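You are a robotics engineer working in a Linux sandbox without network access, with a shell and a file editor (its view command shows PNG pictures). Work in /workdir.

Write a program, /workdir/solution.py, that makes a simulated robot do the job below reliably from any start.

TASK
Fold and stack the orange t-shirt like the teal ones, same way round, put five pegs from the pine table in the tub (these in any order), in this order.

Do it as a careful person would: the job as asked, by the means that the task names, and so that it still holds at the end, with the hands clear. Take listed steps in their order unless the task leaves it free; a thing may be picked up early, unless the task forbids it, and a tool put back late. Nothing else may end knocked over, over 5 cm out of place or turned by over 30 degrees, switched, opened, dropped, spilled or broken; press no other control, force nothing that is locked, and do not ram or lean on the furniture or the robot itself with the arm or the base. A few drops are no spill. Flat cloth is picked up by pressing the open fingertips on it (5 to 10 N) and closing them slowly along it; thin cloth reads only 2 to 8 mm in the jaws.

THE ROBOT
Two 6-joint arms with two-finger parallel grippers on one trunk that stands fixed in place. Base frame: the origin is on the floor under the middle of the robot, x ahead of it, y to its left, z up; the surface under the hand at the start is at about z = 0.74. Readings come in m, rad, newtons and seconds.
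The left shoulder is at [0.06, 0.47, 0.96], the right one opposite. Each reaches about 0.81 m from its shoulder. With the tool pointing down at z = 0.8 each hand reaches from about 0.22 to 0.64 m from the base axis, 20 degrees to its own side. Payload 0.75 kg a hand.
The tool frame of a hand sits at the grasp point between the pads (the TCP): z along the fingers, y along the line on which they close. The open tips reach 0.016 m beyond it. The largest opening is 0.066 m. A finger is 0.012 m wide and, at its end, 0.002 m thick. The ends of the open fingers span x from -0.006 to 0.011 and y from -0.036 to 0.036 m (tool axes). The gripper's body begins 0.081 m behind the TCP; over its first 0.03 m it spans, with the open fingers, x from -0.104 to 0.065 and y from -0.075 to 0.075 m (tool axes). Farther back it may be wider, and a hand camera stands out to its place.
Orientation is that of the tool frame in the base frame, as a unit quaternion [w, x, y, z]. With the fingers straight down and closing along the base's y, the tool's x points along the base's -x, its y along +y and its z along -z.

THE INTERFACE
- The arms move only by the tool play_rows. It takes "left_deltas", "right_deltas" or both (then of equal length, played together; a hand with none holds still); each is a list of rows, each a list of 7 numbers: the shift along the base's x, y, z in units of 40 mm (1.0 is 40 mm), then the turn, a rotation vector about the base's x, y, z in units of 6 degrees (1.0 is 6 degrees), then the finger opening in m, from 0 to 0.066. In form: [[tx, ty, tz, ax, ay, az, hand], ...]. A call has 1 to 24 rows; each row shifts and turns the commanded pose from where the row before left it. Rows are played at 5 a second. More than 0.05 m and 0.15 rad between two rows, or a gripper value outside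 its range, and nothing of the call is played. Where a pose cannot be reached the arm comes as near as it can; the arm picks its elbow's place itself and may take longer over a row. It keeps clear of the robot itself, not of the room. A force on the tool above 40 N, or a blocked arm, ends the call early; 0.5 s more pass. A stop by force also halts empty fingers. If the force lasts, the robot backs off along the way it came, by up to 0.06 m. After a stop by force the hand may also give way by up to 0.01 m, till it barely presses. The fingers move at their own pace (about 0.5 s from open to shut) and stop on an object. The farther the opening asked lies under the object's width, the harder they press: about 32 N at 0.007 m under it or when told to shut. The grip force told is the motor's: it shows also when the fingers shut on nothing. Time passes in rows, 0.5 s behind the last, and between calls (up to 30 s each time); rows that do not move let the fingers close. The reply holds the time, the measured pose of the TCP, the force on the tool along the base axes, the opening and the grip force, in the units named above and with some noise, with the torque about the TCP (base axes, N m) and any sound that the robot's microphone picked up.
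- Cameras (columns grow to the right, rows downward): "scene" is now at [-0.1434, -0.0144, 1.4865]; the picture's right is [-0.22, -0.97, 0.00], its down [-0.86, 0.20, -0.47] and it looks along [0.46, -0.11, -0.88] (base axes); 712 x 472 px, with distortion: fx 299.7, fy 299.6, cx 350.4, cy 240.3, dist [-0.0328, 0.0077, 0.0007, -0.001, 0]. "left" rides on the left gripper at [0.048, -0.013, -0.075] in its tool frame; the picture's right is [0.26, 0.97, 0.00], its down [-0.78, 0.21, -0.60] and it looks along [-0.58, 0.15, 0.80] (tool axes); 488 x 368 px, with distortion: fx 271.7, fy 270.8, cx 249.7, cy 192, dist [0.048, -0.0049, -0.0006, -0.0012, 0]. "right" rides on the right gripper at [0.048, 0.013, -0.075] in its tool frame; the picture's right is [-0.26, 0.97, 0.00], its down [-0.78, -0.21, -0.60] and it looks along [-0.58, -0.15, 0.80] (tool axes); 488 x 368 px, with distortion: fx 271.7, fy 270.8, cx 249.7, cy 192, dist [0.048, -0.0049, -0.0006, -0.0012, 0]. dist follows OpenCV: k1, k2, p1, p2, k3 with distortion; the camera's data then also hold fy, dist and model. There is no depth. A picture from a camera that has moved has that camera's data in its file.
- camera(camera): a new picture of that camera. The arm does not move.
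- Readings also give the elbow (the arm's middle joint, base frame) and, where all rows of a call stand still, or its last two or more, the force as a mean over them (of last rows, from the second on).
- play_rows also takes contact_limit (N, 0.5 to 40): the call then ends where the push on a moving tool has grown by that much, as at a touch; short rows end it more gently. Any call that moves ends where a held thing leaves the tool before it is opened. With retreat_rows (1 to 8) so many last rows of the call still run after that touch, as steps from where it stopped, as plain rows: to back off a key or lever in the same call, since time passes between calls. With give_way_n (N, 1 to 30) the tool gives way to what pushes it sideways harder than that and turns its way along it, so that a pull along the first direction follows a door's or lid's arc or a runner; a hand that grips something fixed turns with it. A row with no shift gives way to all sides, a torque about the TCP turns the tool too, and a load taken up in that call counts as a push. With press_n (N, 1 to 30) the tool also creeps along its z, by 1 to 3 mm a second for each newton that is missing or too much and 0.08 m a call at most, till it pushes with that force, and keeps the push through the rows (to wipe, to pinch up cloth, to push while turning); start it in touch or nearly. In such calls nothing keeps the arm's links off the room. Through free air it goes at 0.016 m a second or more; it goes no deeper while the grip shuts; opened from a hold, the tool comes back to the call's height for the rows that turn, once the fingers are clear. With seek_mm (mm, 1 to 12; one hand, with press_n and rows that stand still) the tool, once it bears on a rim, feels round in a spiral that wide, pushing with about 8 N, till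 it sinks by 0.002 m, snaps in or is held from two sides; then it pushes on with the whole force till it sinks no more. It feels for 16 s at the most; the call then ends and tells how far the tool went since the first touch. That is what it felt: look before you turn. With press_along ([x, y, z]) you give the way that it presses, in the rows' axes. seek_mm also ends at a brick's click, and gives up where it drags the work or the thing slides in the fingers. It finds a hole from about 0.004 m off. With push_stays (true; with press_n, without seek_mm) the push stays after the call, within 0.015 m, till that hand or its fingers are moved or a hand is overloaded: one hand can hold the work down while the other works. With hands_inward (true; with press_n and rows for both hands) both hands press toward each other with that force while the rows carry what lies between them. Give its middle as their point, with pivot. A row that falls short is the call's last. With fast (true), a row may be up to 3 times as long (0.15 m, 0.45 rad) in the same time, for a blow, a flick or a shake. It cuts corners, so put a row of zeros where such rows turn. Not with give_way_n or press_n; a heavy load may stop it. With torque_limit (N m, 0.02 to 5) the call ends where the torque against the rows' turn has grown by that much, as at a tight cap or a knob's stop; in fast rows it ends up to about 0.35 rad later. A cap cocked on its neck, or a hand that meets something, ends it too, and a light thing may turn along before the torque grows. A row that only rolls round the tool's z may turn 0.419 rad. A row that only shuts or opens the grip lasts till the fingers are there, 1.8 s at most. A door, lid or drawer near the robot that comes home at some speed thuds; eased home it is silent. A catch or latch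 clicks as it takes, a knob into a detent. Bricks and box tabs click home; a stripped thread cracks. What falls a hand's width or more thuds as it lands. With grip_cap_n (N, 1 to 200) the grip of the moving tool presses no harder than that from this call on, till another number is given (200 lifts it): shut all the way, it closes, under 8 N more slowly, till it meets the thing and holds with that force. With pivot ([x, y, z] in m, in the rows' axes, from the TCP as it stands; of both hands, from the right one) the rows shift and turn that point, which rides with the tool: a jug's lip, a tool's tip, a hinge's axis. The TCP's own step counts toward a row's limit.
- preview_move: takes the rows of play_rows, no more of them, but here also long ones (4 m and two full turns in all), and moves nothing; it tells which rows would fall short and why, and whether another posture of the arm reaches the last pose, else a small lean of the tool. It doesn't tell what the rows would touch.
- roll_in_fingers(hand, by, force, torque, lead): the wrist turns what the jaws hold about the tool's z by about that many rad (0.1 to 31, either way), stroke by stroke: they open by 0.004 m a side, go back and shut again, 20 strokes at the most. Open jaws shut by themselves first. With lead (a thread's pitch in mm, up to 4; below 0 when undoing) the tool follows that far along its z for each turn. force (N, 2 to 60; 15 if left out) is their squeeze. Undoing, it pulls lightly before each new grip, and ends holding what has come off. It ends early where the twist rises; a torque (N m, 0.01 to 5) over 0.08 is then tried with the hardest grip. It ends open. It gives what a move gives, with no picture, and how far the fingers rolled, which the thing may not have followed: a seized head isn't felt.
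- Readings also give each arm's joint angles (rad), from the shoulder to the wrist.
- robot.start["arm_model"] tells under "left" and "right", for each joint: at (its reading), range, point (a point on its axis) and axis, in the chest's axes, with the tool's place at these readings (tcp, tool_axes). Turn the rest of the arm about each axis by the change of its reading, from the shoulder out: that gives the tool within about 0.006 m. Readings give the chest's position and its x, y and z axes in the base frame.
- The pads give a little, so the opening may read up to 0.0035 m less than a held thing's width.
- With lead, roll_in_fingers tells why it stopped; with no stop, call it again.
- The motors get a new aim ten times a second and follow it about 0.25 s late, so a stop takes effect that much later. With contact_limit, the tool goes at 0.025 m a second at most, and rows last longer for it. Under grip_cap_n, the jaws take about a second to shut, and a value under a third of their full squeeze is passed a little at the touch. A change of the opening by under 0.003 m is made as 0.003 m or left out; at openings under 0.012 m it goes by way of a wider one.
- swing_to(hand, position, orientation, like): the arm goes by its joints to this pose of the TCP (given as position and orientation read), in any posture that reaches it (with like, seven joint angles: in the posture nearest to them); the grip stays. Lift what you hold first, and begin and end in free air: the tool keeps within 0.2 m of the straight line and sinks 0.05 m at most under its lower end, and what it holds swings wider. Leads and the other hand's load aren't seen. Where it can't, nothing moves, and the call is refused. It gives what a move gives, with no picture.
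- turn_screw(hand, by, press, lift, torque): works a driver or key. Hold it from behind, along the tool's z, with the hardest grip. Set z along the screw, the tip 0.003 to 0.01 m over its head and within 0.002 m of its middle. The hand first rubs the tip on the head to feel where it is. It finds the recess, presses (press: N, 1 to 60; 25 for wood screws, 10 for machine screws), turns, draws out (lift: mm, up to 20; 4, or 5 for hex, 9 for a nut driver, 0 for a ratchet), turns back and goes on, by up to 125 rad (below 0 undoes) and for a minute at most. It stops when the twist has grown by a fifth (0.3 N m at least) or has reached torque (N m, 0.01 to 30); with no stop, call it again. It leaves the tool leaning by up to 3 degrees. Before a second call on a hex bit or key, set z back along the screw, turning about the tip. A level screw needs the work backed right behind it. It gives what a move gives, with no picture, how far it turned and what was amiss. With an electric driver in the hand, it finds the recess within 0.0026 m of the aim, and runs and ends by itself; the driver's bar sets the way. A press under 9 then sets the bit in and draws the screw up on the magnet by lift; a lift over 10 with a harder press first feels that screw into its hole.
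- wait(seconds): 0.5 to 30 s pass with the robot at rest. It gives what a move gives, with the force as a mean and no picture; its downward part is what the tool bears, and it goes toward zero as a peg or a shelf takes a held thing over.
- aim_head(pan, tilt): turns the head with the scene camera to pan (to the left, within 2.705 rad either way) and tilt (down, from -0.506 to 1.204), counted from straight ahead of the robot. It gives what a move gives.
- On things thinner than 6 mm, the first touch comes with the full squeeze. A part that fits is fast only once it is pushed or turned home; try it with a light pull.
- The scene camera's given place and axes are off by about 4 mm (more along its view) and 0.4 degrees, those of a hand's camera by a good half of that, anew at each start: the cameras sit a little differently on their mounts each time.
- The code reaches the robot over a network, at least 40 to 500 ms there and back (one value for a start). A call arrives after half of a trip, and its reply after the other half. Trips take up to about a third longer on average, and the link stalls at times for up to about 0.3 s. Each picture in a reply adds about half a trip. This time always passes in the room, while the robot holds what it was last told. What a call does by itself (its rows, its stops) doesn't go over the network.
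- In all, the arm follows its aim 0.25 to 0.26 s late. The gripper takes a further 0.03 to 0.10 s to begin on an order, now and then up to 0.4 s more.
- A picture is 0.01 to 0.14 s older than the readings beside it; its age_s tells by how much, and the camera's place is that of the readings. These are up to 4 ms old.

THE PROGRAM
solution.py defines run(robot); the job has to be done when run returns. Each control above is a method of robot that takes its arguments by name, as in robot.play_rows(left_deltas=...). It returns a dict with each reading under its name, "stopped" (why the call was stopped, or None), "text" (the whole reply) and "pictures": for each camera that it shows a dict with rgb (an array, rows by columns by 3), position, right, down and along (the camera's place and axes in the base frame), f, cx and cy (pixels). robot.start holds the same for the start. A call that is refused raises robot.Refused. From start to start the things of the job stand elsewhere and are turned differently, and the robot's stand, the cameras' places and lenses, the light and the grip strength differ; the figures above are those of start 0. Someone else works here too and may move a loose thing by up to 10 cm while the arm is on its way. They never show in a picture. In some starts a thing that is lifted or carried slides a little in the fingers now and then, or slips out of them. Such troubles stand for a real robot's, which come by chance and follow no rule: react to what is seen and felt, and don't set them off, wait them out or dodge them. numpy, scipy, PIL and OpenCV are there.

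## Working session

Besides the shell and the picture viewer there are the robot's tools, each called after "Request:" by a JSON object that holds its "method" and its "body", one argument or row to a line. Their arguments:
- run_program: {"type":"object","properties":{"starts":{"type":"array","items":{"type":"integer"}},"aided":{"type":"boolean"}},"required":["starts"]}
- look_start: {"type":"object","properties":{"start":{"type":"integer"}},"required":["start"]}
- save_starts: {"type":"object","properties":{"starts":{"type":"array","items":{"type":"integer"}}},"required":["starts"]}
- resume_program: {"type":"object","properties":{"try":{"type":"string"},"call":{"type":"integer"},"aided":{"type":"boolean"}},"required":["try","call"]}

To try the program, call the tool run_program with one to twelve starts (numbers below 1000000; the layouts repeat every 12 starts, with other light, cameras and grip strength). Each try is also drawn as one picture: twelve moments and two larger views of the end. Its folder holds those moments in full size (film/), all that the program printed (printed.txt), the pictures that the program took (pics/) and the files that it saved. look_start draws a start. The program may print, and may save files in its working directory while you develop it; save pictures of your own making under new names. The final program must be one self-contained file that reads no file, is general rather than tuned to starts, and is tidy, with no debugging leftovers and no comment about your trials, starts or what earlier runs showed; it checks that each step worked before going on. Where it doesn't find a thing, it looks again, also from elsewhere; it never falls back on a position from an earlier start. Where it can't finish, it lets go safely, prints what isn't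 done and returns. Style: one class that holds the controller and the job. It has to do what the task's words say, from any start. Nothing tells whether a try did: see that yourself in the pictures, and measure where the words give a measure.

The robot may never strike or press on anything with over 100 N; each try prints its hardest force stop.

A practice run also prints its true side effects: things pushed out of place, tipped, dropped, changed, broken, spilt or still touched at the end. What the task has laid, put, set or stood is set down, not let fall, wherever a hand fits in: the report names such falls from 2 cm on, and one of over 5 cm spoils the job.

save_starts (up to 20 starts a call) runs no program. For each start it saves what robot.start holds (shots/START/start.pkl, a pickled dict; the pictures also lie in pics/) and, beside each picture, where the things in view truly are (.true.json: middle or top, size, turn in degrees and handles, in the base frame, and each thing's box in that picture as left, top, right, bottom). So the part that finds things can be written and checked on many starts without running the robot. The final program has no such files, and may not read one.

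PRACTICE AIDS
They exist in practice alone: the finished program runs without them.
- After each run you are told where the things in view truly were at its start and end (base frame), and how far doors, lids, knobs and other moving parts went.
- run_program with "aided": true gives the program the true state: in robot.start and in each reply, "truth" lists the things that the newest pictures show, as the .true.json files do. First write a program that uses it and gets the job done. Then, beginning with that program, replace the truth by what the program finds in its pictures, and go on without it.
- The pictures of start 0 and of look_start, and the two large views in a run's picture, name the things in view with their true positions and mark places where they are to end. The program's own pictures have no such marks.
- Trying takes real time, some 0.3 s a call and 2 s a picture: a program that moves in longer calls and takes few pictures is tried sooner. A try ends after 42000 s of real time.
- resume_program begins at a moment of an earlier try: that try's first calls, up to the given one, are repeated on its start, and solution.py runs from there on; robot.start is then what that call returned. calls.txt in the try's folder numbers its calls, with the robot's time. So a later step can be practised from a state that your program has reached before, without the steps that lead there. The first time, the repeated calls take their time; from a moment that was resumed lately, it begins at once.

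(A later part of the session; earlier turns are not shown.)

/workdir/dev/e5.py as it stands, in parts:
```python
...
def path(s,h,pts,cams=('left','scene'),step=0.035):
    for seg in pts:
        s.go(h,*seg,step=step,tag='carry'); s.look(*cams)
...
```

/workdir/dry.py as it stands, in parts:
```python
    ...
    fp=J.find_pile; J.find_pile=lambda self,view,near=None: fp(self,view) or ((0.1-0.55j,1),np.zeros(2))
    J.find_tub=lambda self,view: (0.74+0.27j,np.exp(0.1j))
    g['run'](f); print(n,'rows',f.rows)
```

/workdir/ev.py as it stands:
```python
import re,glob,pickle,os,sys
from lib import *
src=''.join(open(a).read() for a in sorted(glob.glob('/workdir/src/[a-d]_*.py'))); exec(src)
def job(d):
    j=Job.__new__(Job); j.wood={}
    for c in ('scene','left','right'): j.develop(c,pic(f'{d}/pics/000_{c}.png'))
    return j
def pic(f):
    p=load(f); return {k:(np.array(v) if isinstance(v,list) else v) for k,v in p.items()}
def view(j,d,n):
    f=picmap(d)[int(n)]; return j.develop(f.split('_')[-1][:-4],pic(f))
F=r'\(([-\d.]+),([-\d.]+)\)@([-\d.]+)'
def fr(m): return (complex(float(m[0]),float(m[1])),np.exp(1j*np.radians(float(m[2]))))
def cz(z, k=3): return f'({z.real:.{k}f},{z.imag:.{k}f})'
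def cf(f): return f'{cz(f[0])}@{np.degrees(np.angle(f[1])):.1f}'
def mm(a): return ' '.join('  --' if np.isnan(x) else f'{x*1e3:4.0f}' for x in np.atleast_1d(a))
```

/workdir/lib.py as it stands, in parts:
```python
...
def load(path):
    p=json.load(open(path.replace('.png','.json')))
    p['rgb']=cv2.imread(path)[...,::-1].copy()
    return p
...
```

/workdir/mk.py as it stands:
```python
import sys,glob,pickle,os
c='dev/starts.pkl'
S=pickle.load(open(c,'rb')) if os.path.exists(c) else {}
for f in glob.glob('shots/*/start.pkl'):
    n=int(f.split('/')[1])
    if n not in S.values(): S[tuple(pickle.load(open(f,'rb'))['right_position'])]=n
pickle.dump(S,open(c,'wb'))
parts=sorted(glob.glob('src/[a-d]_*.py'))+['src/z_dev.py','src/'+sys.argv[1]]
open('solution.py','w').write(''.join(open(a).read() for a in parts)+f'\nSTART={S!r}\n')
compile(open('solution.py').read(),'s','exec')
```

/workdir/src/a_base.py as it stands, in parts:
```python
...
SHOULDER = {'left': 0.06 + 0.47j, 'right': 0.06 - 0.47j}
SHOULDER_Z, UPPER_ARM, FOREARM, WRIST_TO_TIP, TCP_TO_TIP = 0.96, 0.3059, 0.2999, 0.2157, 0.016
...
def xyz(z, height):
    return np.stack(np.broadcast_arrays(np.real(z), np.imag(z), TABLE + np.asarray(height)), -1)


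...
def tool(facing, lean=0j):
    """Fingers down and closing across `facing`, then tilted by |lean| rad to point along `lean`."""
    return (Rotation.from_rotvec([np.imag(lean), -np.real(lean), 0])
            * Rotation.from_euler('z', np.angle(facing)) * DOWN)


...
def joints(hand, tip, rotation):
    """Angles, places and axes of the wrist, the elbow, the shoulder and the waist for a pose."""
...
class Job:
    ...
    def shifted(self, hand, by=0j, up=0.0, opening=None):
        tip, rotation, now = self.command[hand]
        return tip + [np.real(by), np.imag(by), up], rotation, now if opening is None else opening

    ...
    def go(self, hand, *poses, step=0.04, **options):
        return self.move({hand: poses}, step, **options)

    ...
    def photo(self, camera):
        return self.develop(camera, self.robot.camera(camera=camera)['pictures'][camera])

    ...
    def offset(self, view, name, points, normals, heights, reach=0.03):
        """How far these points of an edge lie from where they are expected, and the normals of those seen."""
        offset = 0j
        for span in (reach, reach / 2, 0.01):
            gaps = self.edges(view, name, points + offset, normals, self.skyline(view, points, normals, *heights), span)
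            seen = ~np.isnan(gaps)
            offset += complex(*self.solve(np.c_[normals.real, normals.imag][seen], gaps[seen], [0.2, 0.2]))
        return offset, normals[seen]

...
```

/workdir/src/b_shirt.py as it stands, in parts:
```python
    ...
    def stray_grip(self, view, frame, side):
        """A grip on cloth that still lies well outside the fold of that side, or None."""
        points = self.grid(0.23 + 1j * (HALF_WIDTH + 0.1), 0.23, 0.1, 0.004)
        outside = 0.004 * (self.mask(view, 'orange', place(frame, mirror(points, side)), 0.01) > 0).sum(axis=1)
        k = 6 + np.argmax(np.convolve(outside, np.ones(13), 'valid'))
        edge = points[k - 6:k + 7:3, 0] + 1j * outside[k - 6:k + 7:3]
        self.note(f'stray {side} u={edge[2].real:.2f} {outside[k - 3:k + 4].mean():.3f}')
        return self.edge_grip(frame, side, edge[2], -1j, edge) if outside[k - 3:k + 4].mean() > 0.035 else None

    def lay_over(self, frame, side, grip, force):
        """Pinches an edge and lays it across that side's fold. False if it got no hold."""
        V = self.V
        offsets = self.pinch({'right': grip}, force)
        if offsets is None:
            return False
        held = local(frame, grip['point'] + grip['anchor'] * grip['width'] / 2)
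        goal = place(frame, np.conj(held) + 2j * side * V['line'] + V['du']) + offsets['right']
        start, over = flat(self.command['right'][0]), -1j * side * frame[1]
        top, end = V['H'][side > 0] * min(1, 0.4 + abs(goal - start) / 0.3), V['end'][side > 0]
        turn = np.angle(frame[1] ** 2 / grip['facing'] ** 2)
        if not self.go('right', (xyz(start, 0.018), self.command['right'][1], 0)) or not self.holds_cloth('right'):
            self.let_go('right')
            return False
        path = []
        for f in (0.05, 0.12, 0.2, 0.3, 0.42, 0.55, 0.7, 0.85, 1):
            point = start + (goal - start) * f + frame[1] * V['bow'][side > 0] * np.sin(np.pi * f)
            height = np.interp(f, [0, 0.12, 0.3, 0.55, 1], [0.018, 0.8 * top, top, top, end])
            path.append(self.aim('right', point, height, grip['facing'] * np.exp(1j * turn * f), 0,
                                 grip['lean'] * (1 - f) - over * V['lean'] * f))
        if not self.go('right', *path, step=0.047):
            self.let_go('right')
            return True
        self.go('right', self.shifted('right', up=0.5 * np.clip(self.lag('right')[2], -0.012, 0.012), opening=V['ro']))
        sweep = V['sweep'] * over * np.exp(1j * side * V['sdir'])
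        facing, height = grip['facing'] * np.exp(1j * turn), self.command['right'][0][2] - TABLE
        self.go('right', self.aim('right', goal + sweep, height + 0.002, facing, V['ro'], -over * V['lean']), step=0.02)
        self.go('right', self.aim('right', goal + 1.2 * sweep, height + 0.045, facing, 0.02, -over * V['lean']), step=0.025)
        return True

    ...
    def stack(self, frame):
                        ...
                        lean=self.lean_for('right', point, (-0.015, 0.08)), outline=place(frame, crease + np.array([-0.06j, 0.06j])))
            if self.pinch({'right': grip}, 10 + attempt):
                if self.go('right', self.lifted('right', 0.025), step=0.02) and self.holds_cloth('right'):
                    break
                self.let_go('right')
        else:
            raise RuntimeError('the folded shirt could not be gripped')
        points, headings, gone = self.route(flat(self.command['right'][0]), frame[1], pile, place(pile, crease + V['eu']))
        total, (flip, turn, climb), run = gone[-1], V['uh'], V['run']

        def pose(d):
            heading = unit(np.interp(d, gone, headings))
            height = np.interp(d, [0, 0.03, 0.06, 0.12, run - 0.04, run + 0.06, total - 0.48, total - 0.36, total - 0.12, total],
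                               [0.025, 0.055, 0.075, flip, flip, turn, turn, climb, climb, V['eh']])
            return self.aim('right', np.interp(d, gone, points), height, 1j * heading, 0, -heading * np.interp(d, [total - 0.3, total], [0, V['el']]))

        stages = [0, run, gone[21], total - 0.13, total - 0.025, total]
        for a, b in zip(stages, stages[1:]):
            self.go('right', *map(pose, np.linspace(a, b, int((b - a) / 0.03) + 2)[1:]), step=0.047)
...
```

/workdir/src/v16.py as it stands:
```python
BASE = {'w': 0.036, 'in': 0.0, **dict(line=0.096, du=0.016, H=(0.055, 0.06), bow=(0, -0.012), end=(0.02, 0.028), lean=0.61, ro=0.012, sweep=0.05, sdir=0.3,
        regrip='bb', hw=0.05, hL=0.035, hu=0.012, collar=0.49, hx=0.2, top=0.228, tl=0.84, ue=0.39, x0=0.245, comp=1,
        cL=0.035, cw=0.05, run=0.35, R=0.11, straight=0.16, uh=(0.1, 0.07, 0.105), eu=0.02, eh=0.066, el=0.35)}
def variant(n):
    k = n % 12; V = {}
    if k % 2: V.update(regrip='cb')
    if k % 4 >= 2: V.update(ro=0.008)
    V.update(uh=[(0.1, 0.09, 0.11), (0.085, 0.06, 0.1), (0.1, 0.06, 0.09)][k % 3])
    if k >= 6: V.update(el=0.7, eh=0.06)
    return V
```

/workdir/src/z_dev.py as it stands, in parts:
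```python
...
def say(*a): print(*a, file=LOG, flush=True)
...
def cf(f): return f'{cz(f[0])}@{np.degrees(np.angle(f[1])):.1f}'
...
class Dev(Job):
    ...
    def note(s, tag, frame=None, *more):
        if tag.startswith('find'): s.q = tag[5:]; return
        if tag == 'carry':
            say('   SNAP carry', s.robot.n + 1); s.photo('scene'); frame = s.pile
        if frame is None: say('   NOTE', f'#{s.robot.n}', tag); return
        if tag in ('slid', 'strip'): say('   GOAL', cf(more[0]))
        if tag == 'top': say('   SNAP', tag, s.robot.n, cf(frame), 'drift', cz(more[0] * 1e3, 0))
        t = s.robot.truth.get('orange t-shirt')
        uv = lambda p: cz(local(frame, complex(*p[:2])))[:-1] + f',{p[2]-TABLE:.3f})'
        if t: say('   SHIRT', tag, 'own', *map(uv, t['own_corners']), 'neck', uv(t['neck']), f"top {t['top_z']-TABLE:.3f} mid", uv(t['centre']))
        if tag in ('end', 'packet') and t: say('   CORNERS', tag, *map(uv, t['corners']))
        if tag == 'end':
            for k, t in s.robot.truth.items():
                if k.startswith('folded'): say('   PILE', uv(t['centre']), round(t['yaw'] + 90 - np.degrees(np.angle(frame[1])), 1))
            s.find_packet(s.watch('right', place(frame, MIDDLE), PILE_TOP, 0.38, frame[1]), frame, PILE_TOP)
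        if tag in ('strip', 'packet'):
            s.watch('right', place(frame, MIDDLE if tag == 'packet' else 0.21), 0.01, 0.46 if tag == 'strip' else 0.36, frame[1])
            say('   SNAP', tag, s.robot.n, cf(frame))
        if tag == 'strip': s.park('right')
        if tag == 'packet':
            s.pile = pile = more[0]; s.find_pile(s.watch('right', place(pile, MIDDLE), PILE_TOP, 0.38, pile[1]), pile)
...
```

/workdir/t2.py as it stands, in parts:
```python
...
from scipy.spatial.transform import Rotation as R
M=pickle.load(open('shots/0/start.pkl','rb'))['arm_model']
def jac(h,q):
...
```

```bash
cd /workdir && python3 - <<'E'
s=open('dry.py').read()
s=s.replace("    J.find_tub=","    fs=J.find_shirt; J.find_shirt=lambda self,view,folded: fs(self,view,set())\n    J.find_tub=")
open('dry.py','w').write(s)
p='src/b_shirt.py'; s=open(p).read()
s=s.replace("outside[k - 3:k + 4].mean() > 0.035","outside[k - 3:k + 4].mean() > 0.045")
s=s.replace("""            return True
        self.go('right', self.shifted('right', up=0.5""","""            return True
        self.note('laid', frame)
        self.go('right', self.shifted('right', up=0.5""")
open(p,'w').write(s)
p='src/z_dev.py'; s=open(p).read()
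s=s.replace("        if frame is None:","        if tag == 'laid': say('   SNAP laid', s.robot.n + 1, cf(frame)); s.photo('scene')\n        if frame is None:")
open(p,'w').write(s)
E
python3 mk.py v16.py; python3 dry.py 0,3,4,8 2>&1 | uniq -w 14 -c | tail -20; grep "^stack\|^fold_hem\|stray" /tmp/log.txt | cut -c1-80
```

```text
      1 0 rows 1062
      1 Not done: putting five pegs in the tub; only 0 pegs are in the tub.
      1 3 rows 1157
     26    reach right [0.487 0.143 0.894] 0.602 pinch lay_over
      1 Traceback (most recent call last):
      1   File "/workdir/dry.py", line 36, in <module>
      1     g['run'](f); print(n,'rows',f.rows)
      1     ~~~~~~~~^^^
      9   File "<string>", line 936, in run
      1 cv2.error: OpenCV(4.12.0) /io/opencv/modules/imgproc/src/imgwarp.cpp:1703: error: (-215:Assertion failed) !_map1.empty() in function 'remap'
      1 
   NOTE #17 stray -1 u=0.33 0.159
fold_hem  #73 t=0/1 l tip=[0.235,-0.015,0.054] lag=[-6,6,-13] L=27 F=[0,0,14] o=
fold_hem  #73 t=0/1 r tip=[0.252,-0.165,0.05] lag=[-7,-7,-10] L=27 F=[0,0,14] o=
fold_hem  #74 t=0/1 l tip=[0.201,0.004,0.118] lag=[6,-5,-2] L=31 F=[0,0,14] o=12
fold_hem  #74 t=0/1 r tip=[0.217,-0.187,0.121] lag=[4,5,-1] L=32 F=[0,0,14] o=12
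fold_hem  #75 t=0/1 l tip=[0.197,-0.01,0.229] lag=[1,-4,-2] L=48 F=[0,0,14] o=12
fold_hem  #75 t=0/1 r tip=[0.215,-0.17,0.239] lag=[-4,-2,-11] L=49 F=[0,0,14] o=
```

```bash
cd /workdir && python3 - <<'E'
import pickle
m=pickle.load(open('shots/0/start.pkl','rb'))['arm_model']['right']
print([j['range'] for j in m['joints']] if 'joints' in m else m.keys())
p='src/a_base.py'; s=open(p).read()
s=s.replace("""        for span in (reach, reach / 2, 0.01):
""","""        if not len(points):
            return offset, normals
        for span in (reach, reach / 2, 0.01):
""")
open(p,'w').write(s)
E
python3 mk.py v16.py; python3 dry.py 4,8 2>&1 | uniq -w 14 -c | tail -20; grep "^stack\|^fold_hem\|stray" /tmp/log.txt | cut -c1-70
```

```text
dict_keys(['at', 'range', 'point', 'axis', 'slides', 'tcp', 'tool_axes'])
     26    reach right [0.487 0.143 0.894] 0.602 pinch lay_over
      1 4 rows 1174
      3    reach left [ 0.416 -0.175  0.784] 0.59 carry fold_hem
      1 8 rows 1079
   NOTE #17 stray -1 u=0.33 0.162
fold_hem  #67 t=0/1 l tip=[0.244,-0.215,0.06] lag=[-6,4,-18] L=38 F=[0
fold_hem  #67 t=0/1 r tip=[0.267,-0.375,0.044] lag=[-9,-3,-6] L=25 F=[
fold_hem  #68 t=0/1 l tip=[0.21,-0.204,0.115] lag=[6,-3,-3] L=38 F=[0,
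fold_hem  #68 t=0/1 r tip=[0.236,-0.383,0.129] lag=[-4,1,-5] L=32 F=[0
fold_hem  #69 t=0/1 l tip=[0.192,-0.22,0.239] lag=[4,2,-14] L=50 F=[0,
fold_hem  #69 t=0/1 r tip=[0.209,-0.384,0.229] lag=[-3,2,-6] L=48 F=[0
fold_hem  #71 t=0/1 l tip=[0.405,-0.19,0.048] lag=[-6,0,3] L=49 F=[0,0
fold_hem  #71 t=0/1 r tip=[0.415,-0.355,0.056] lag=[-6,-2,3] L=22 F=[0
fold_hem  #72 t=0/1 l tip=[0.432,-0.185,0.027] lag=[-4,-3,7] L=48 F=[0
fold_hem  #72 t=0/1 r tip=[0.451,-0.36,0.03] lag=[-4,2,3] L=22 F=[0,0,
stack     #87 t=0/1 r tip=[0.296,-0.287,0.031] lag=[-4,-1,-6] L=1 F=[0
stack     #88 t=0/1 r tip=[0.646,-0.251,0.08] lag=[-6,3,4] L=14 F=[0,0
stack     #90 t=0/1 r tip=[0.625,-0.624,0.105] lag=[-7,6,-15] L=5 F=[0
stack     #92 t=0/1 r tip=[0.398,-0.635,0.092] lag=[4,1,-2] L=23 F=[0,
stack     #94 t=0/1 r tip=[0.296,-0.655,0.06] lag=[5,-9,6] L=37 F=[0,0
stack     #96 t=0/1 r tip=[0.273,-0.661,0.055] lag=[4,-10,5] L=41 F=[0
```

```bash
cd /workdir && python3 - <<'E'
import pickle
m=pickle.load(open('shots/0/start.pkl','rb'))['arm_model']['right']
print(m['range'])
import sys; sys.path.insert(0,'.')
from ev import *
for p,h,l in (((0.24-0.5j),0.06,0.7),((0.24-0.5j),0.066,0.35),((0.24-0.39j),0.06,0.7),((0.26-0.62j),0.06,0.7),((0.24-0.5j),0.066,0.0)):
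    print(p,l,joints('right',xyz(p,h),tool(-1j,l+0j))[0].round(2))
print(joints('right',xyz(0.21-0.27j,0.228),tool(1,0.84j*np.exp(0.1j)))[0].round(2))
E
grep -h -o "q=\[[^]]*\]" runs/0[01]*/log.txt | tr -d 'q=[]' | awk -F, '{if($4>m)m=$4; if(NR==1||$6<w)w=$6} END {print m,w}'
```

```text
[[-3.05433, 3.05433], [-1.81514, 1.22173], [0.0, 0.0], [0.03491, 3.10669], [-3.05433, 3.05433], [-1.8326, 2.19911], [-3.05433, 3.05433]]
(0.24-0.5j) 0.7 [ 0.65  2.74  0.1  -0.63]
(0.24-0.5j) 0.35 [ 0.25  2.64 -0.17 -0.28]
(0.24-0.39j) 0.7 [0.65 2.71 0.16 1.1 ]
(0.26-0.62j) 0.7 [ 0.64  2.53  0.28 -1.18]
(0.24-0.5j) 0.0 [ 0.62  2.44  0.03 -0.17]
[ 1.16  2.32 -0.32  0.24]
 2.7  0.223
```

```bash
cd /workdir && python3 - <<'E'
p='src/b_shirt.py'; s=open(p).read()
s=s.replace("""        total, (flip, turn, climb), run = gone[-1], V['uh'], V['run']
""","""        total, (flip, turn, climb), run = gone[-1], V['uh'], V['run']
        lean = min(V['el'], (abs(points[-1] - SHOULDER['right']) - 0.15) / WRIST_TO_TIP)
""").replace("[0, V['el']]","[0, lean]")
open(p,'w').write(s)
E
sed -i "s/el=0.7, eh=0.06/el=0.0, eh=0.06/; s/el=0.35/el=0.5/" src/v16.py; python3 mk.py v16.py; python3 dry.py 6 | tail -3; grep "^stack" /tmp/log.txt | cut -c1-70
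```

```text
Not done: putting five pegs in the tub; only 1 pegs are in the tub.
6 rows 2086
stack     #83 t=0/1 r tip=[0.296,-0.189,0.033] lag=[-5,-2,-8] L=1 F=[0
stack     #84 t=0/1 r tip=[0.643,-0.139,0.092] lag=[-6,2,4] L=27 F=[0,
stack     #86 t=0/1 r tip=[0.646,-0.514,0.104] lag=[1,4,-5] L=6 F=[0,0
stack     #88 t=0/1 r tip=[0.376,-0.5,0.111] lag=[3,2,-1] L=1 F=[0,0,1
stack     #90 t=0/1 r tip=[0.271,-0.499,0.071] lag=[3,1,-1] L=1 F=[0,0
stack     #92 t=0/1 r tip=[0.246,-0.499,0.06] lag=[3,1,0] L=1 F=[0,0,1
```

Request:
{"method": "run_program", "body": {
  "starts": [0,1,2,3,4,5,6,7,8,9,10,11],
  "aided": true
}}

```text
start 0: the program ran to its end; ended at 299 s after 202 calls; force stops 1, the hardest at 40 N; side effects: none; picture: runs/016_start0/film.png
truly, at the start (base frame, m): orange t-shirt middle [0.441, -0.265, 0.742], its own corners (two of the hem, then the upper outer ends) [[0.228, -0.454, 0.742], [0.193, -0.123, 0.742], [0.529, -0.001, 0.743], [0.582, -0.504, 0.743]], the middle of its top edge [0.643, -0.243, 0.742], 100% lying open; peg middle [0.304, 0.161, 0.748], turned 112.0 degrees; peg tub top [0.739, 0.26, 0.744], turned 75.0 degrees; peg middle [0.327, -0.06, 0.748], turned -169.0 degrees; peg middle [0.59, 0.117, 0.748], turned -60.0 degrees; peg middle [0.236, 0.002, 0.748], turned 89.0 degrees; peg middle [0.469, 0.12, 0.748], turned -23.0 degrees
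truly, at the end (base frame, m): orange t-shirt middle [0.352, -0.595, 0.792], its own corners (two of the hem, then the upper outer ends) [[0.459, -0.53, 0.785], [0.45, -0.672, 0.791], [0.387, -0.555, 0.794], [0.398, -0.636, 0.795]], the middle of its top edge [0.463, -0.593, 0.783], 29% lying open; peg middle [0.726, 0.273, 0.752], turned 76.0 degrees; peg tub top [0.683, 0.283, 0.744], turned 84.0 degrees; peg middle [0.688, 0.285, 0.752], turned 73.0 degrees; peg middle [0.673, 0.299, 0.752], turned -96.0 degrees; peg middle [0.71, 0.295, 0.752], turned 74.0 degrees; peg middle [0.684, 0.298, 0.768], turned -92.0 degrees; folded teal t-shirt middle [0.355, -0.616, 0.771], turned -90.0 degrees; folded teal t-shirt middle [0.355, -0.613, 0.75], turned -93.0 degrees

start 1: the program ran to its end; ended at 501 s after 320 calls; force stops 0; side effects: none; picture: runs/016_start1/film.png
truly, at the start (base frame, m): orange t-shirt middle [0.441, -0.264, 0.742], its own corners (two of the hem, then the upper outer ends) [[0.228, -0.454, 0.742], [0.193, -0.123, 0.742], [0.529, -0.001, 0.743], [0.582, -0.503, 0.743]], the middle of its top edge [0.643, -0.243, 0.742], 100% lying open; peg middle [0.417, 0.182, 0.748], turned -141.0 degrees; peg tub top [0.699, 0.211, 0.744], turned -175.0 degrees; peg middle [0.51, 0.152, 0.748], turned 153.0 degrees; peg middle [0.346, -0.03, 0.748], turned -105.0 degrees; peg middle [0.472, 0.042, 0.748], turned -131.0 degrees; peg middle [0.368, 0.058, 0.748], turned -47.0 degrees
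truly, at the end (base frame, m): orange t-shirt middle [0.382, -0.668, 0.791], its own corners (two of the hem, then the upper outer ends) [[0.5, -0.609, 0.777], [0.508, -0.756, 0.757], [0.406, -0.616, 0.795], [0.404, -0.668, 0.793]], the middle of its top edge [0.476, -0.645, 0.795], 29% lying open; peg middle [0.716, 0.25, 0.752], turned 92.0 degrees; peg tub top [0.675, 0.234, 0.744], turned -169.0 degrees; peg middle [0.666, 0.232, 0.752], turned -82.0 degrees; peg middle [0.647, 0.244, 0.752], turned 98.0 degrees; peg middle [0.699, 0.245, 0.752], turned -96.0 degrees; peg middle [0.682, 0.251, 0.763], turned 96.0 degrees; folded teal t-shirt middle [0.36, -0.651, 0.771], turned -80.0 degrees; folded teal t-shirt middle [0.36, -0.642, 0.75], turned -83.0 degrees

start 2: the program ran to its end; ended at 329 s after 223 calls; force stops 0; side effects: none; picture: runs/016_start2/film.png
truly, at the start (base frame, m): orange t-shirt middle [0.473, -0.121, 0.742], its own corners (two of the hem, then the upper outer ends) [[0.259, -0.31, 0.742], [0.226, 0.021, 0.742], [0.562, 0.141, 0.743], [0.612, -0.361, 0.743]], the middle of its top edge [0.675, -0.101, 0.742], 100% lying open; peg middle [0.371, 0.347, 0.748], turned 4.0 degrees; peg tub top [0.597, 0.313, 0.744], turned -99.0 degrees; peg middle [0.732, 0.305, 0.748], turned -12.0 degrees; peg middle [0.358, 0.184, 0.748], turned -87.0 degrees; peg middle [0.265, 0.138, 0.748], turned -62.0 degrees; peg middle [0.496, 0.165, 0.748], turned -126.0 degrees; tub middle [0.597, 0.313, 0.762], turned -99.0 degrees
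truly, at the end (base frame, m): orange t-shirt middle [0.366, -0.516, 0.795], its own corners (two of the hem, then the upper outer ends) [[0.446, -0.454, 0.788], [0.439, -0.578, 0.787], [0.402, -0.444, 0.794], [0.41, -0.586, 0.802]], the middle of its top edge [0.477, -0.503, 0.783], 25% lying open; peg middle [0.632, 0.318, 0.752], turned -94.0 degrees; peg tub top [0.595, 0.314, 0.744], turned -99.0 degrees; peg middle [0.581, 0.326, 0.752], turned -99.0 degrees; peg middle [0.563, 0.325, 0.752], turned -97.0 degrees; peg middle [0.606, 0.314, 0.752], turned -99.0 degrees; peg middle [0.587, 0.322, 0.767], turned -100.0 degrees; folded teal t-shirt middle [0.374, -0.501, 0.771], turned -86.0 degrees; folded teal t-shirt middle [0.374, -0.496, 0.75], turned -89.0 degrees

start 3: the program ran to its end; ended at 339 s after 207 calls; force stops 0; side effects: none; picture: runs/016_start3/film.png
truly, at the start (base frame, m): orange t-shirt middle [0.506, -0.167, 0.742], its own corners (two of the hem, then the upper outer ends) [[0.296, -0.361, 0.742], [0.256, -0.03, 0.742], [0.59, 0.097, 0.743], [0.65, -0.404, 0.743]], the middle of its top edge [0.707, -0.143, 0.742], 100% lying open; peg middle [0.361, 0.118, 0.748], turned 0.0 degrees; peg tub top [0.693, 0.413, 0.744], turned 105.0 degrees; peg middle [0.285, 0.066, 0.748], turned -93.0 degrees; peg middle [0.308, 0.221, 0.748], turned 75.0 degrees; peg middle [0.645, 0.145, 0.748], turned -155.0 degrees; peg middle [0.531, 0.215, 0.748], turned -158.0 degrees; tub middle [0.693, 0.413, 0.762], turned 105.0 degrees
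truly, at the end (base frame, m): orange t-shirt middle [0.475, -0.541, 0.796], its own corners (two of the hem, then the upper outer ends) [[0.592, -0.541, 0.787], [0.512, -0.638, 0.784], [0.524, -0.533, 0.793], [0.491, -0.6, 0.803]], the middle of its top edge [0.58, -0.572, 0.795], 26% lying open; peg middle [0.685, 0.433, 0.752], turned 112.0 degrees; peg tub top [0.665, 0.42, 0.744], turned 109.0 degrees; peg middle [0.668, 0.433, 0.752], turned -73.0 degrees; peg middle [0.649, 0.426, 0.752], turned -73.0 degrees; peg middle [0.705, 0.436, 0.752], turned 109.0 degrees; peg middle [0.664, 0.423, 0.767], turned 109.0 degrees; folded teal t-shirt middle [0.492, -0.535, 0.771], turned -99.0 degrees; folded teal t-shirt middle [0.49, -0.536, 0.75], turned -102.0 degrees

start 4: the program ran to its end; ended at 298 s after 188 calls; force stops 1, the hardest at 48 N; side effects: none; picture: runs/016_start4/film.png
truly, at the start (base frame, m): orange t-shirt middle [0.441, -0.064, 0.742], its own corners (two of the hem, then the upper outer ends) [[0.228, -0.254, 0.742], [0.193, 0.077, 0.742], [0.529, 0.199, 0.743], [0.582, -0.303, 0.743]], the middle of its top edge [0.643, -0.043, 0.742], 100% lying open; peg middle [0.445, 0.352, 0.748], turned -130.0 degrees; peg tub top [0.696, 0.247, 0.744], turned -69.0 degrees; peg middle [0.225, 0.296, 0.748], turned -3.0 degrees; peg middle [0.305, 0.368, 0.748], turned 87.0 degrees; peg middle [0.444, 0.209, 0.748], turned 23.0 degrees; peg middle [0.63, 0.395, 0.748], turned 106.0 degrees; folded teal t-shirt middle [0.336, -0.394, 0.771], turned -93.0 degrees; folded teal t-shirt middle [0.334, -0.393, 0.75], turned -95.0 degrees
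truly, at the end (base frame, m): orange t-shirt middle [0.336, -0.425, 0.797], its own corners (two of the hem, then the upper outer ends) [[0.416, -0.438, 0.787], [0.421, -0.495, 0.771], [0.378, -0.404, 0.797], [0.337, -0.363, 0.784]], the middle of its top edge [0.457, -0.437, 0.791], 22% lying open; peg middle [0.699, 0.261, 0.752], turned -66.0 degrees; peg tub top [0.659, 0.255, 0.744], turned -67.0 degrees; peg middle [0.681, 0.254, 0.752], turned 104.0 degrees; peg middle [0.636, 0.249, 0.752], turned 113.0 degrees; peg middle [0.662, 0.263, 0.752], turned -78.0 degrees; peg middle [0.655, 0.252, 0.768], turned 109.0 degrees; folded teal t-shirt middle [0.315, -0.384, 0.771], turned -89.0 degrees; folded teal t-shirt middle [0.329, -0.39, 0.75], turned -94.0 degrees

start 5: the program ran to its end; ended at 300 s after 218 calls; force stops 3, the hardest at 41 N; side effects: none; picture: runs/016_start5/film.png
truly, at the start (base frame, m): orange t-shirt middle [0.43, -0.168, 0.742], its own corners (two of the hem, then the upper outer ends) [[0.209, -0.348, 0.742], [0.189, -0.016, 0.742], [0.529, 0.091, 0.743], [0.56, -0.412, 0.743]], the middle of its top edge [0.632, -0.155, 0.742], 100% lying open; peg middle [0.568, 0.142, 0.748], turned 24.0 degrees; peg tub top [0.572, 0.384, 0.744], turned 38.0 degrees; peg middle [0.341, 0.242, 0.748], turned -97.0 degrees; peg middle [0.289, 0.104, 0.748], turned -61.0 degrees; peg middle [0.696, 0.165, 0.748], turned 57.0 degrees; peg middle [0.255, 0.244, 0.748], turned 159.0 degrees; tub middle [0.572, 0.384, 0.762], turned 38.0 degrees
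truly, at the end (base frame, m): orange t-shirt middle [0.361, -0.527, 0.798], its own corners (two of the hem, then the upper outer ends) [[0.421, -0.466, 0.788], [0.46, -0.589, 0.785], [0.4, -0.503, 0.796], [0.401, -0.488, 0.806]], the middle of its top edge [0.467, -0.522, 0.782], 24% lying open; peg middle [0.587, 0.346, 0.752], turned -135.0 degrees; peg tub top [0.567, 0.384, 0.744], turned 39.0 degrees; peg middle [0.57, 0.39, 0.752], turned 52.0 degrees; peg middle [0.557, 0.413, 0.752], turned 48.0 degrees; peg middle [0.597, 0.365, 0.768], turned 47.0 degrees; peg middle [0.57, 0.39, 0.768], turned 43.0 degrees; folded teal t-shirt middle [0.356, -0.519, 0.771], turned -91.0 degrees; folded teal t-shirt middle [0.364, -0.522, 0.75], turned -96.0 degrees; tub middle [0.567, 0.384, 0.762], turned 39.0 degrees

start 6: the program ran to its end; ended at 254 s after 185 calls; force stops 0; side effects: none; picture: runs/016_start6/film.png
truly, at the start (base frame, m): orange t-shirt middle [0.47, -0.166, 0.742], its own corners (two of the hem, then the upper outer ends) [[0.266, -0.365, 0.742], [0.216, -0.036, 0.742], [0.545, 0.1, 0.742], [0.621, -0.399, 0.743]], the middle of its top edge [0.67, -0.136, 0.742], 100% lying open; peg middle [0.349, 0.16, 0.748], turned 10.0 degrees; peg tub top [0.754, 0.379, 0.744], turned -99.0 degrees; peg middle [0.421, 0.223, 0.748], turned 171.0 degrees; peg middle [0.351, 0.246, 0.748], turned -96.0 degrees; peg middle [0.622, 0.283, 0.748], turned 161.0 degrees; peg middle [0.461, 0.147, 0.748], turned -156.0 degrees; tub middle [0.754, 0.379, 0.762], turned -99.0 degrees
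truly, at the end (base frame, m): orange t-shirt middle [0.343, -0.505, 0.796], its own corners (two of the hem, then the upper outer ends) [[0.449, -0.435, 0.785], [0.428, -0.555, 0.787], [0.394, -0.467, 0.791], [0.392, -0.547, 0.803]], the middle of its top edge [0.448, -0.512, 0.787], 25% lying open; peg middle [0.742, 0.358, 0.752], turned 78.0 degrees; peg tub top [0.71, 0.38, 0.744], turned -105.0 degrees; peg middle [0.726, 0.365, 0.752], turned 74.0 degrees; peg middle [0.703, 0.376, 0.752], turned -111.0 degrees; peg middle [0.724, 0.364, 0.768], turned -116.0 degrees; peg middle [0.707, 0.377, 0.768], turned -111.0 degrees; folded teal t-shirt middle [0.333, -0.502, 0.771], turned -89.0 degrees; folded teal t-shirt middle [0.331, -0.499, 0.75], turned -91.0 degrees

start 7: the program ran to its end; ended at 271 s after 185 calls; force stops 0; side effects: none; picture: runs/016_start7/film.png
truly, at the start (base frame, m): orange t-shirt middle [0.456, -0.265, 0.742], its own corners (two of the hem, then the upper outer ends) [[0.253, -0.466, 0.742], [0.201, -0.137, 0.742], [0.53, 0.002, 0.743], [0.609, -0.497, 0.743]], the middle of its top edge [0.656, -0.234, 0.742], 100% lying open; peg middle [0.279, -0.047, 0.748], turned 59.0 degrees; peg tub top [0.727, 0.302, 0.744], turned -100.0 degrees; peg middle [0.403, 0.048, 0.748], turned -93.0 degrees; peg middle [0.268, 0.188, 0.748], turned -10.0 degrees; peg middle [0.536, 0.031, 0.748], turned -4.0 degrees; peg middle [0.574, 0.121, 0.748], turned 94.0 degrees; tub middle [0.727, 0.302, 0.762], turned -100.0 degrees
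truly, at the end (base frame, m): orange t-shirt middle [0.349, -0.655, 0.796], its own corners (two of the hem, then the upper outer ends) [[0.44, -0.609, 0.787], [0.426, -0.73, 0.791], [0.378, -0.627, 0.795], [0.382, -0.722, 0.794]], the middle of its top edge [0.465, -0.665, 0.783], 27% lying open; peg middle [0.718, 0.293, 0.752], turned -110.0 degrees; peg tub top [0.684, 0.31, 0.744], turned -103.0 degrees; peg middle [0.704, 0.304, 0.752], turned -100.0 degrees; peg middle [0.649, 0.322, 0.752], turned 71.0 degrees; peg middle [0.687, 0.3, 0.752], turned 90.0 degrees; peg middle [0.664, 0.316, 0.752], turned -105.0 degrees; folded teal t-shirt middle [0.367, -0.649, 0.771], turned -97.0 degrees; folded teal t-shirt middle [0.365, -0.651, 0.75], turned -99.0 degrees

start 8: the program ran to its end; ended at 311 s after 215 calls; force stops 1, the hardest at 40 N; side effects: none; picture: runs/016_start8/film.png
truly, at the start (base frame, m): orange t-shirt middle [0.441, -0.265, 0.742], its own corners (two of the hem, then the upper outer ends) [[0.228, -0.454, 0.742], [0.193, -0.123, 0.742], [0.529, -0.001, 0.743], [0.582, -0.504, 0.743]], the middle of its top edge [0.643, -0.243, 0.742], 100% lying open; peg middle [0.479, 0.058, 0.748], turned 35.0 degrees; peg tub top [0.687, 0.298, 0.744], turned 105.0 degrees; peg middle [0.379, 0.184, 0.748], turned -112.0 degrees; peg middle [0.361, 0.087, 0.748], turned -169.0 degrees; peg middle [0.577, 0.062, 0.748], turned 154.0 degrees; peg middle [0.347, 0.01, 0.748], turned 170.0 degrees
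truly, at the end (base frame, m): orange t-shirt middle [0.372, -0.643, 0.795], its own corners (two of the hem, then the upper outer ends) [[0.445, -0.537, 0.794], [0.487, -0.688, 0.771], [0.405, -0.601, 0.787], [0.412, -0.659, 0.792]], the middle of its top edge [0.469, -0.616, 0.787], 26% lying open; peg middle [0.702, 0.318, 0.752], turned -74.0 degrees; peg tub top [0.683, 0.299, 0.744], turned 107.0 degrees; peg middle [0.687, 0.307, 0.752], turned 103.0 degrees; peg middle [0.654, 0.295, 0.752], turned 109.0 degrees; peg middle [0.712, 0.292, 0.762], turned -70.0 degrees; peg middle [0.669, 0.311, 0.76], turned 110.0 degrees; folded teal t-shirt middle [0.36, -0.629, 0.771], turned -72.0 degrees; folded teal t-shirt middle [0.358, -0.623, 0.75], turned -74.0 degrees

start 9: the program ran to its end; ended at 295 s after 201 calls; force stops 0; side effects: none; picture: runs/016_start9/film.png
truly, at the start (base frame, m): orange t-shirt middle [0.441, -0.065, 0.742], its own corners (two of the hem, then the upper outer ends) [[0.228, -0.254, 0.742], [0.193, 0.077, 0.742], [0.529, 0.199, 0.743], [0.582, -0.304, 0.743]], the middle of its top edge [0.643, -0.043, 0.742], 100% lying open; peg middle [0.477, 0.252, 0.748], turned -14.0 degrees; peg tub top [0.485, 0.381, 0.744], turned 180.0 degrees; peg middle [0.682, 0.378, 0.748], turned 17.0 degrees; peg middle [0.317, 0.33, 0.748], turned 176.0 degrees; peg middle [0.281, 0.264, 0.748], turned -143.0 degrees; peg middle [0.63, 0.251, 0.748], turned 26.0 degrees; tub middle [0.485, 0.381, 0.762], turned 180.0 degrees
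truly, at the end (base frame, m): orange t-shirt middle [0.398, -0.451, 0.797], its own corners (two of the hem, then the upper outer ends) [[0.467, -0.402, 0.8], [0.49, -0.5, 0.787], [0.448, -0.444, 0.788], [0.444, -0.457, 0.804]], the middle of its top edge [0.494, -0.421, 0.787], 27% lying open; peg middle [0.523, 0.389, 0.752], turned 92.0 degrees; peg tub top [0.486, 0.381, 0.744], turned 180.0 degrees; peg middle [0.48, 0.39, 0.752], turned 95.0 degrees; peg middle [0.463, 0.389, 0.752], turned -90.0 degrees; peg middle [0.502, 0.391, 0.752], turned -84.0 degrees; peg middle [0.484, 0.388, 0.77], turned -87.0 degrees; folded teal t-shirt middle [0.407, -0.443, 0.771], turned -78.0 degrees; folded teal t-shirt middle [0.408, -0.434, 0.75], turned -81.0 degrees; tub middle [0.486, 0.381, 0.762], turned 180.0 degrees

start 10: the program ran to its end; ended at 308 s after 203 calls; force stops 0; side effects: none; picture: runs/016_start10/film.png
truly, at the start (base frame, m): orange t-shirt middle [0.488, -0.175, 0.742], its own corners (two of the hem, then the upper outer ends) [[0.275, -0.364, 0.742], [0.24, -0.033, 0.742], [0.576, 0.088, 0.743], [0.628, -0.414, 0.743]], the middle of its top edge [0.69, -0.153, 0.742], 100% lying open; peg middle [0.234, 0.299, 0.748], turned -171.0 degrees; peg tub top [0.745, 0.326, 0.744], turned 103.0 degrees; peg middle [0.57, 0.427, 0.748], turned 174.0 degrees; peg middle [0.42, 0.201, 0.748], turned -153.0 degrees; peg middle [0.536, 0.246, 0.748], turned -16.0 degrees; peg middle [0.606, 0.146, 0.748], turned -41.0 degrees; tub middle [0.745, 0.326, 0.762], turned 103.0 degrees
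truly, at the end (base frame, m): orange t-shirt middle [0.379, -0.577, 0.798], its own corners (two of the hem, then the upper outer ends) [[0.472, -0.56, 0.786], [0.457, -0.635, 0.788], [0.375, -0.592, 0.798], [0.42, -0.629, 0.803]], the middle of its top edge [0.487, -0.555, 0.798], 24% lying open; peg middle [0.745, 0.364, 0.752], turned 108.0 degrees; peg tub top [0.707, 0.352, 0.744], turned 108.0 degrees; peg middle [0.72, 0.358, 0.752], turned 116.0 degrees; peg middle [0.698, 0.356, 0.752], turned 111.0 degrees; peg middle [0.727, 0.374, 0.763], turned -64.0 degrees; peg middle [0.696, 0.359, 0.768], turned -74.0 degrees; folded teal t-shirt middle [0.363, -0.564, 0.771], turned -87.0 degrees; folded teal t-shirt middle [0.373, -0.559, 0.75], turned -89.0 degrees

start 11: the program ran to its end; ended at 257 s after 185 calls; force stops 0; side effects: none; picture: runs/016_start11/film.png
truly, at the start (base frame, m): orange t-shirt middle [0.491, -0.215, 0.742], its own corners (two of the hem, then the upper outer ends) [[0.278, -0.404, 0.742], [0.243, -0.073, 0.742], [0.579, 0.048, 0.743], [0.632, -0.454, 0.743]], the middle of its top edge [0.693, -0.193, 0.742], 100% lying open; peg middle [0.353, 0.138, 0.748], turned 177.0 degrees; peg tub top [0.721, 0.288, 0.744], turned -30.0 degrees; peg middle [0.286, 0.235, 0.748], turned -139.0 degrees; peg middle [0.578, 0.211, 0.748], turned -39.0 degrees; peg middle [0.542, 0.136, 0.748], turned 166.0 degrees; peg middle [0.299, 0.037, 0.748], turned 115.0 degrees; tub middle [0.721, 0.288, 0.762], turned -30.0 degrees
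truly, at the end (base frame, m): orange t-shirt middle [0.392, -0.595, 0.795], its own corners (two of the hem, then the upper outer ends) [[0.497, -0.511, 0.793], [0.499, -0.638, 0.787], [0.413, -0.526, 0.798], [0.391, -0.64, 0.8]], the middle of its top edge [0.497, -0.56, 0.793], 26% lying open; peg middle [0.703, 0.276, 0.752], turned -128.0 degrees; peg tub top [0.683, 0.3, 0.744], turned -34.0 degrees; peg middle [0.69, 0.288, 0.752], turned -119.0 degrees; peg middle [0.672, 0.307, 0.752], turned -115.0 degrees; peg middle [0.691, 0.29, 0.768], turned 57.0 degrees; peg middle [0.676, 0.301, 0.768], turned -125.0 degrees; folded teal t-shirt middle [0.41, -0.588, 0.771], turned -76.0 degrees; folded teal t-shirt middle [0.408, -0.579, 0.75], turned -78.0 degrees
```

```bash
cd /workdir; cat runs/016_start*/printed.txt; RES=0.0015 python3 sn.py /tmp/a.png 016 all strip 12 && RES=0.0012 python3 sn.py /tmp/b.png 016 all packet,end 8; python3 -c "
import cv2;im=cv2.imread('/tmp/a.png');cv2.imwrite('/tmp/a.png',cv2.resize(im,None,fx=.82,fy=.82,interpolation=cv2.INTER_AREA))"
```

```text
(no output)
```

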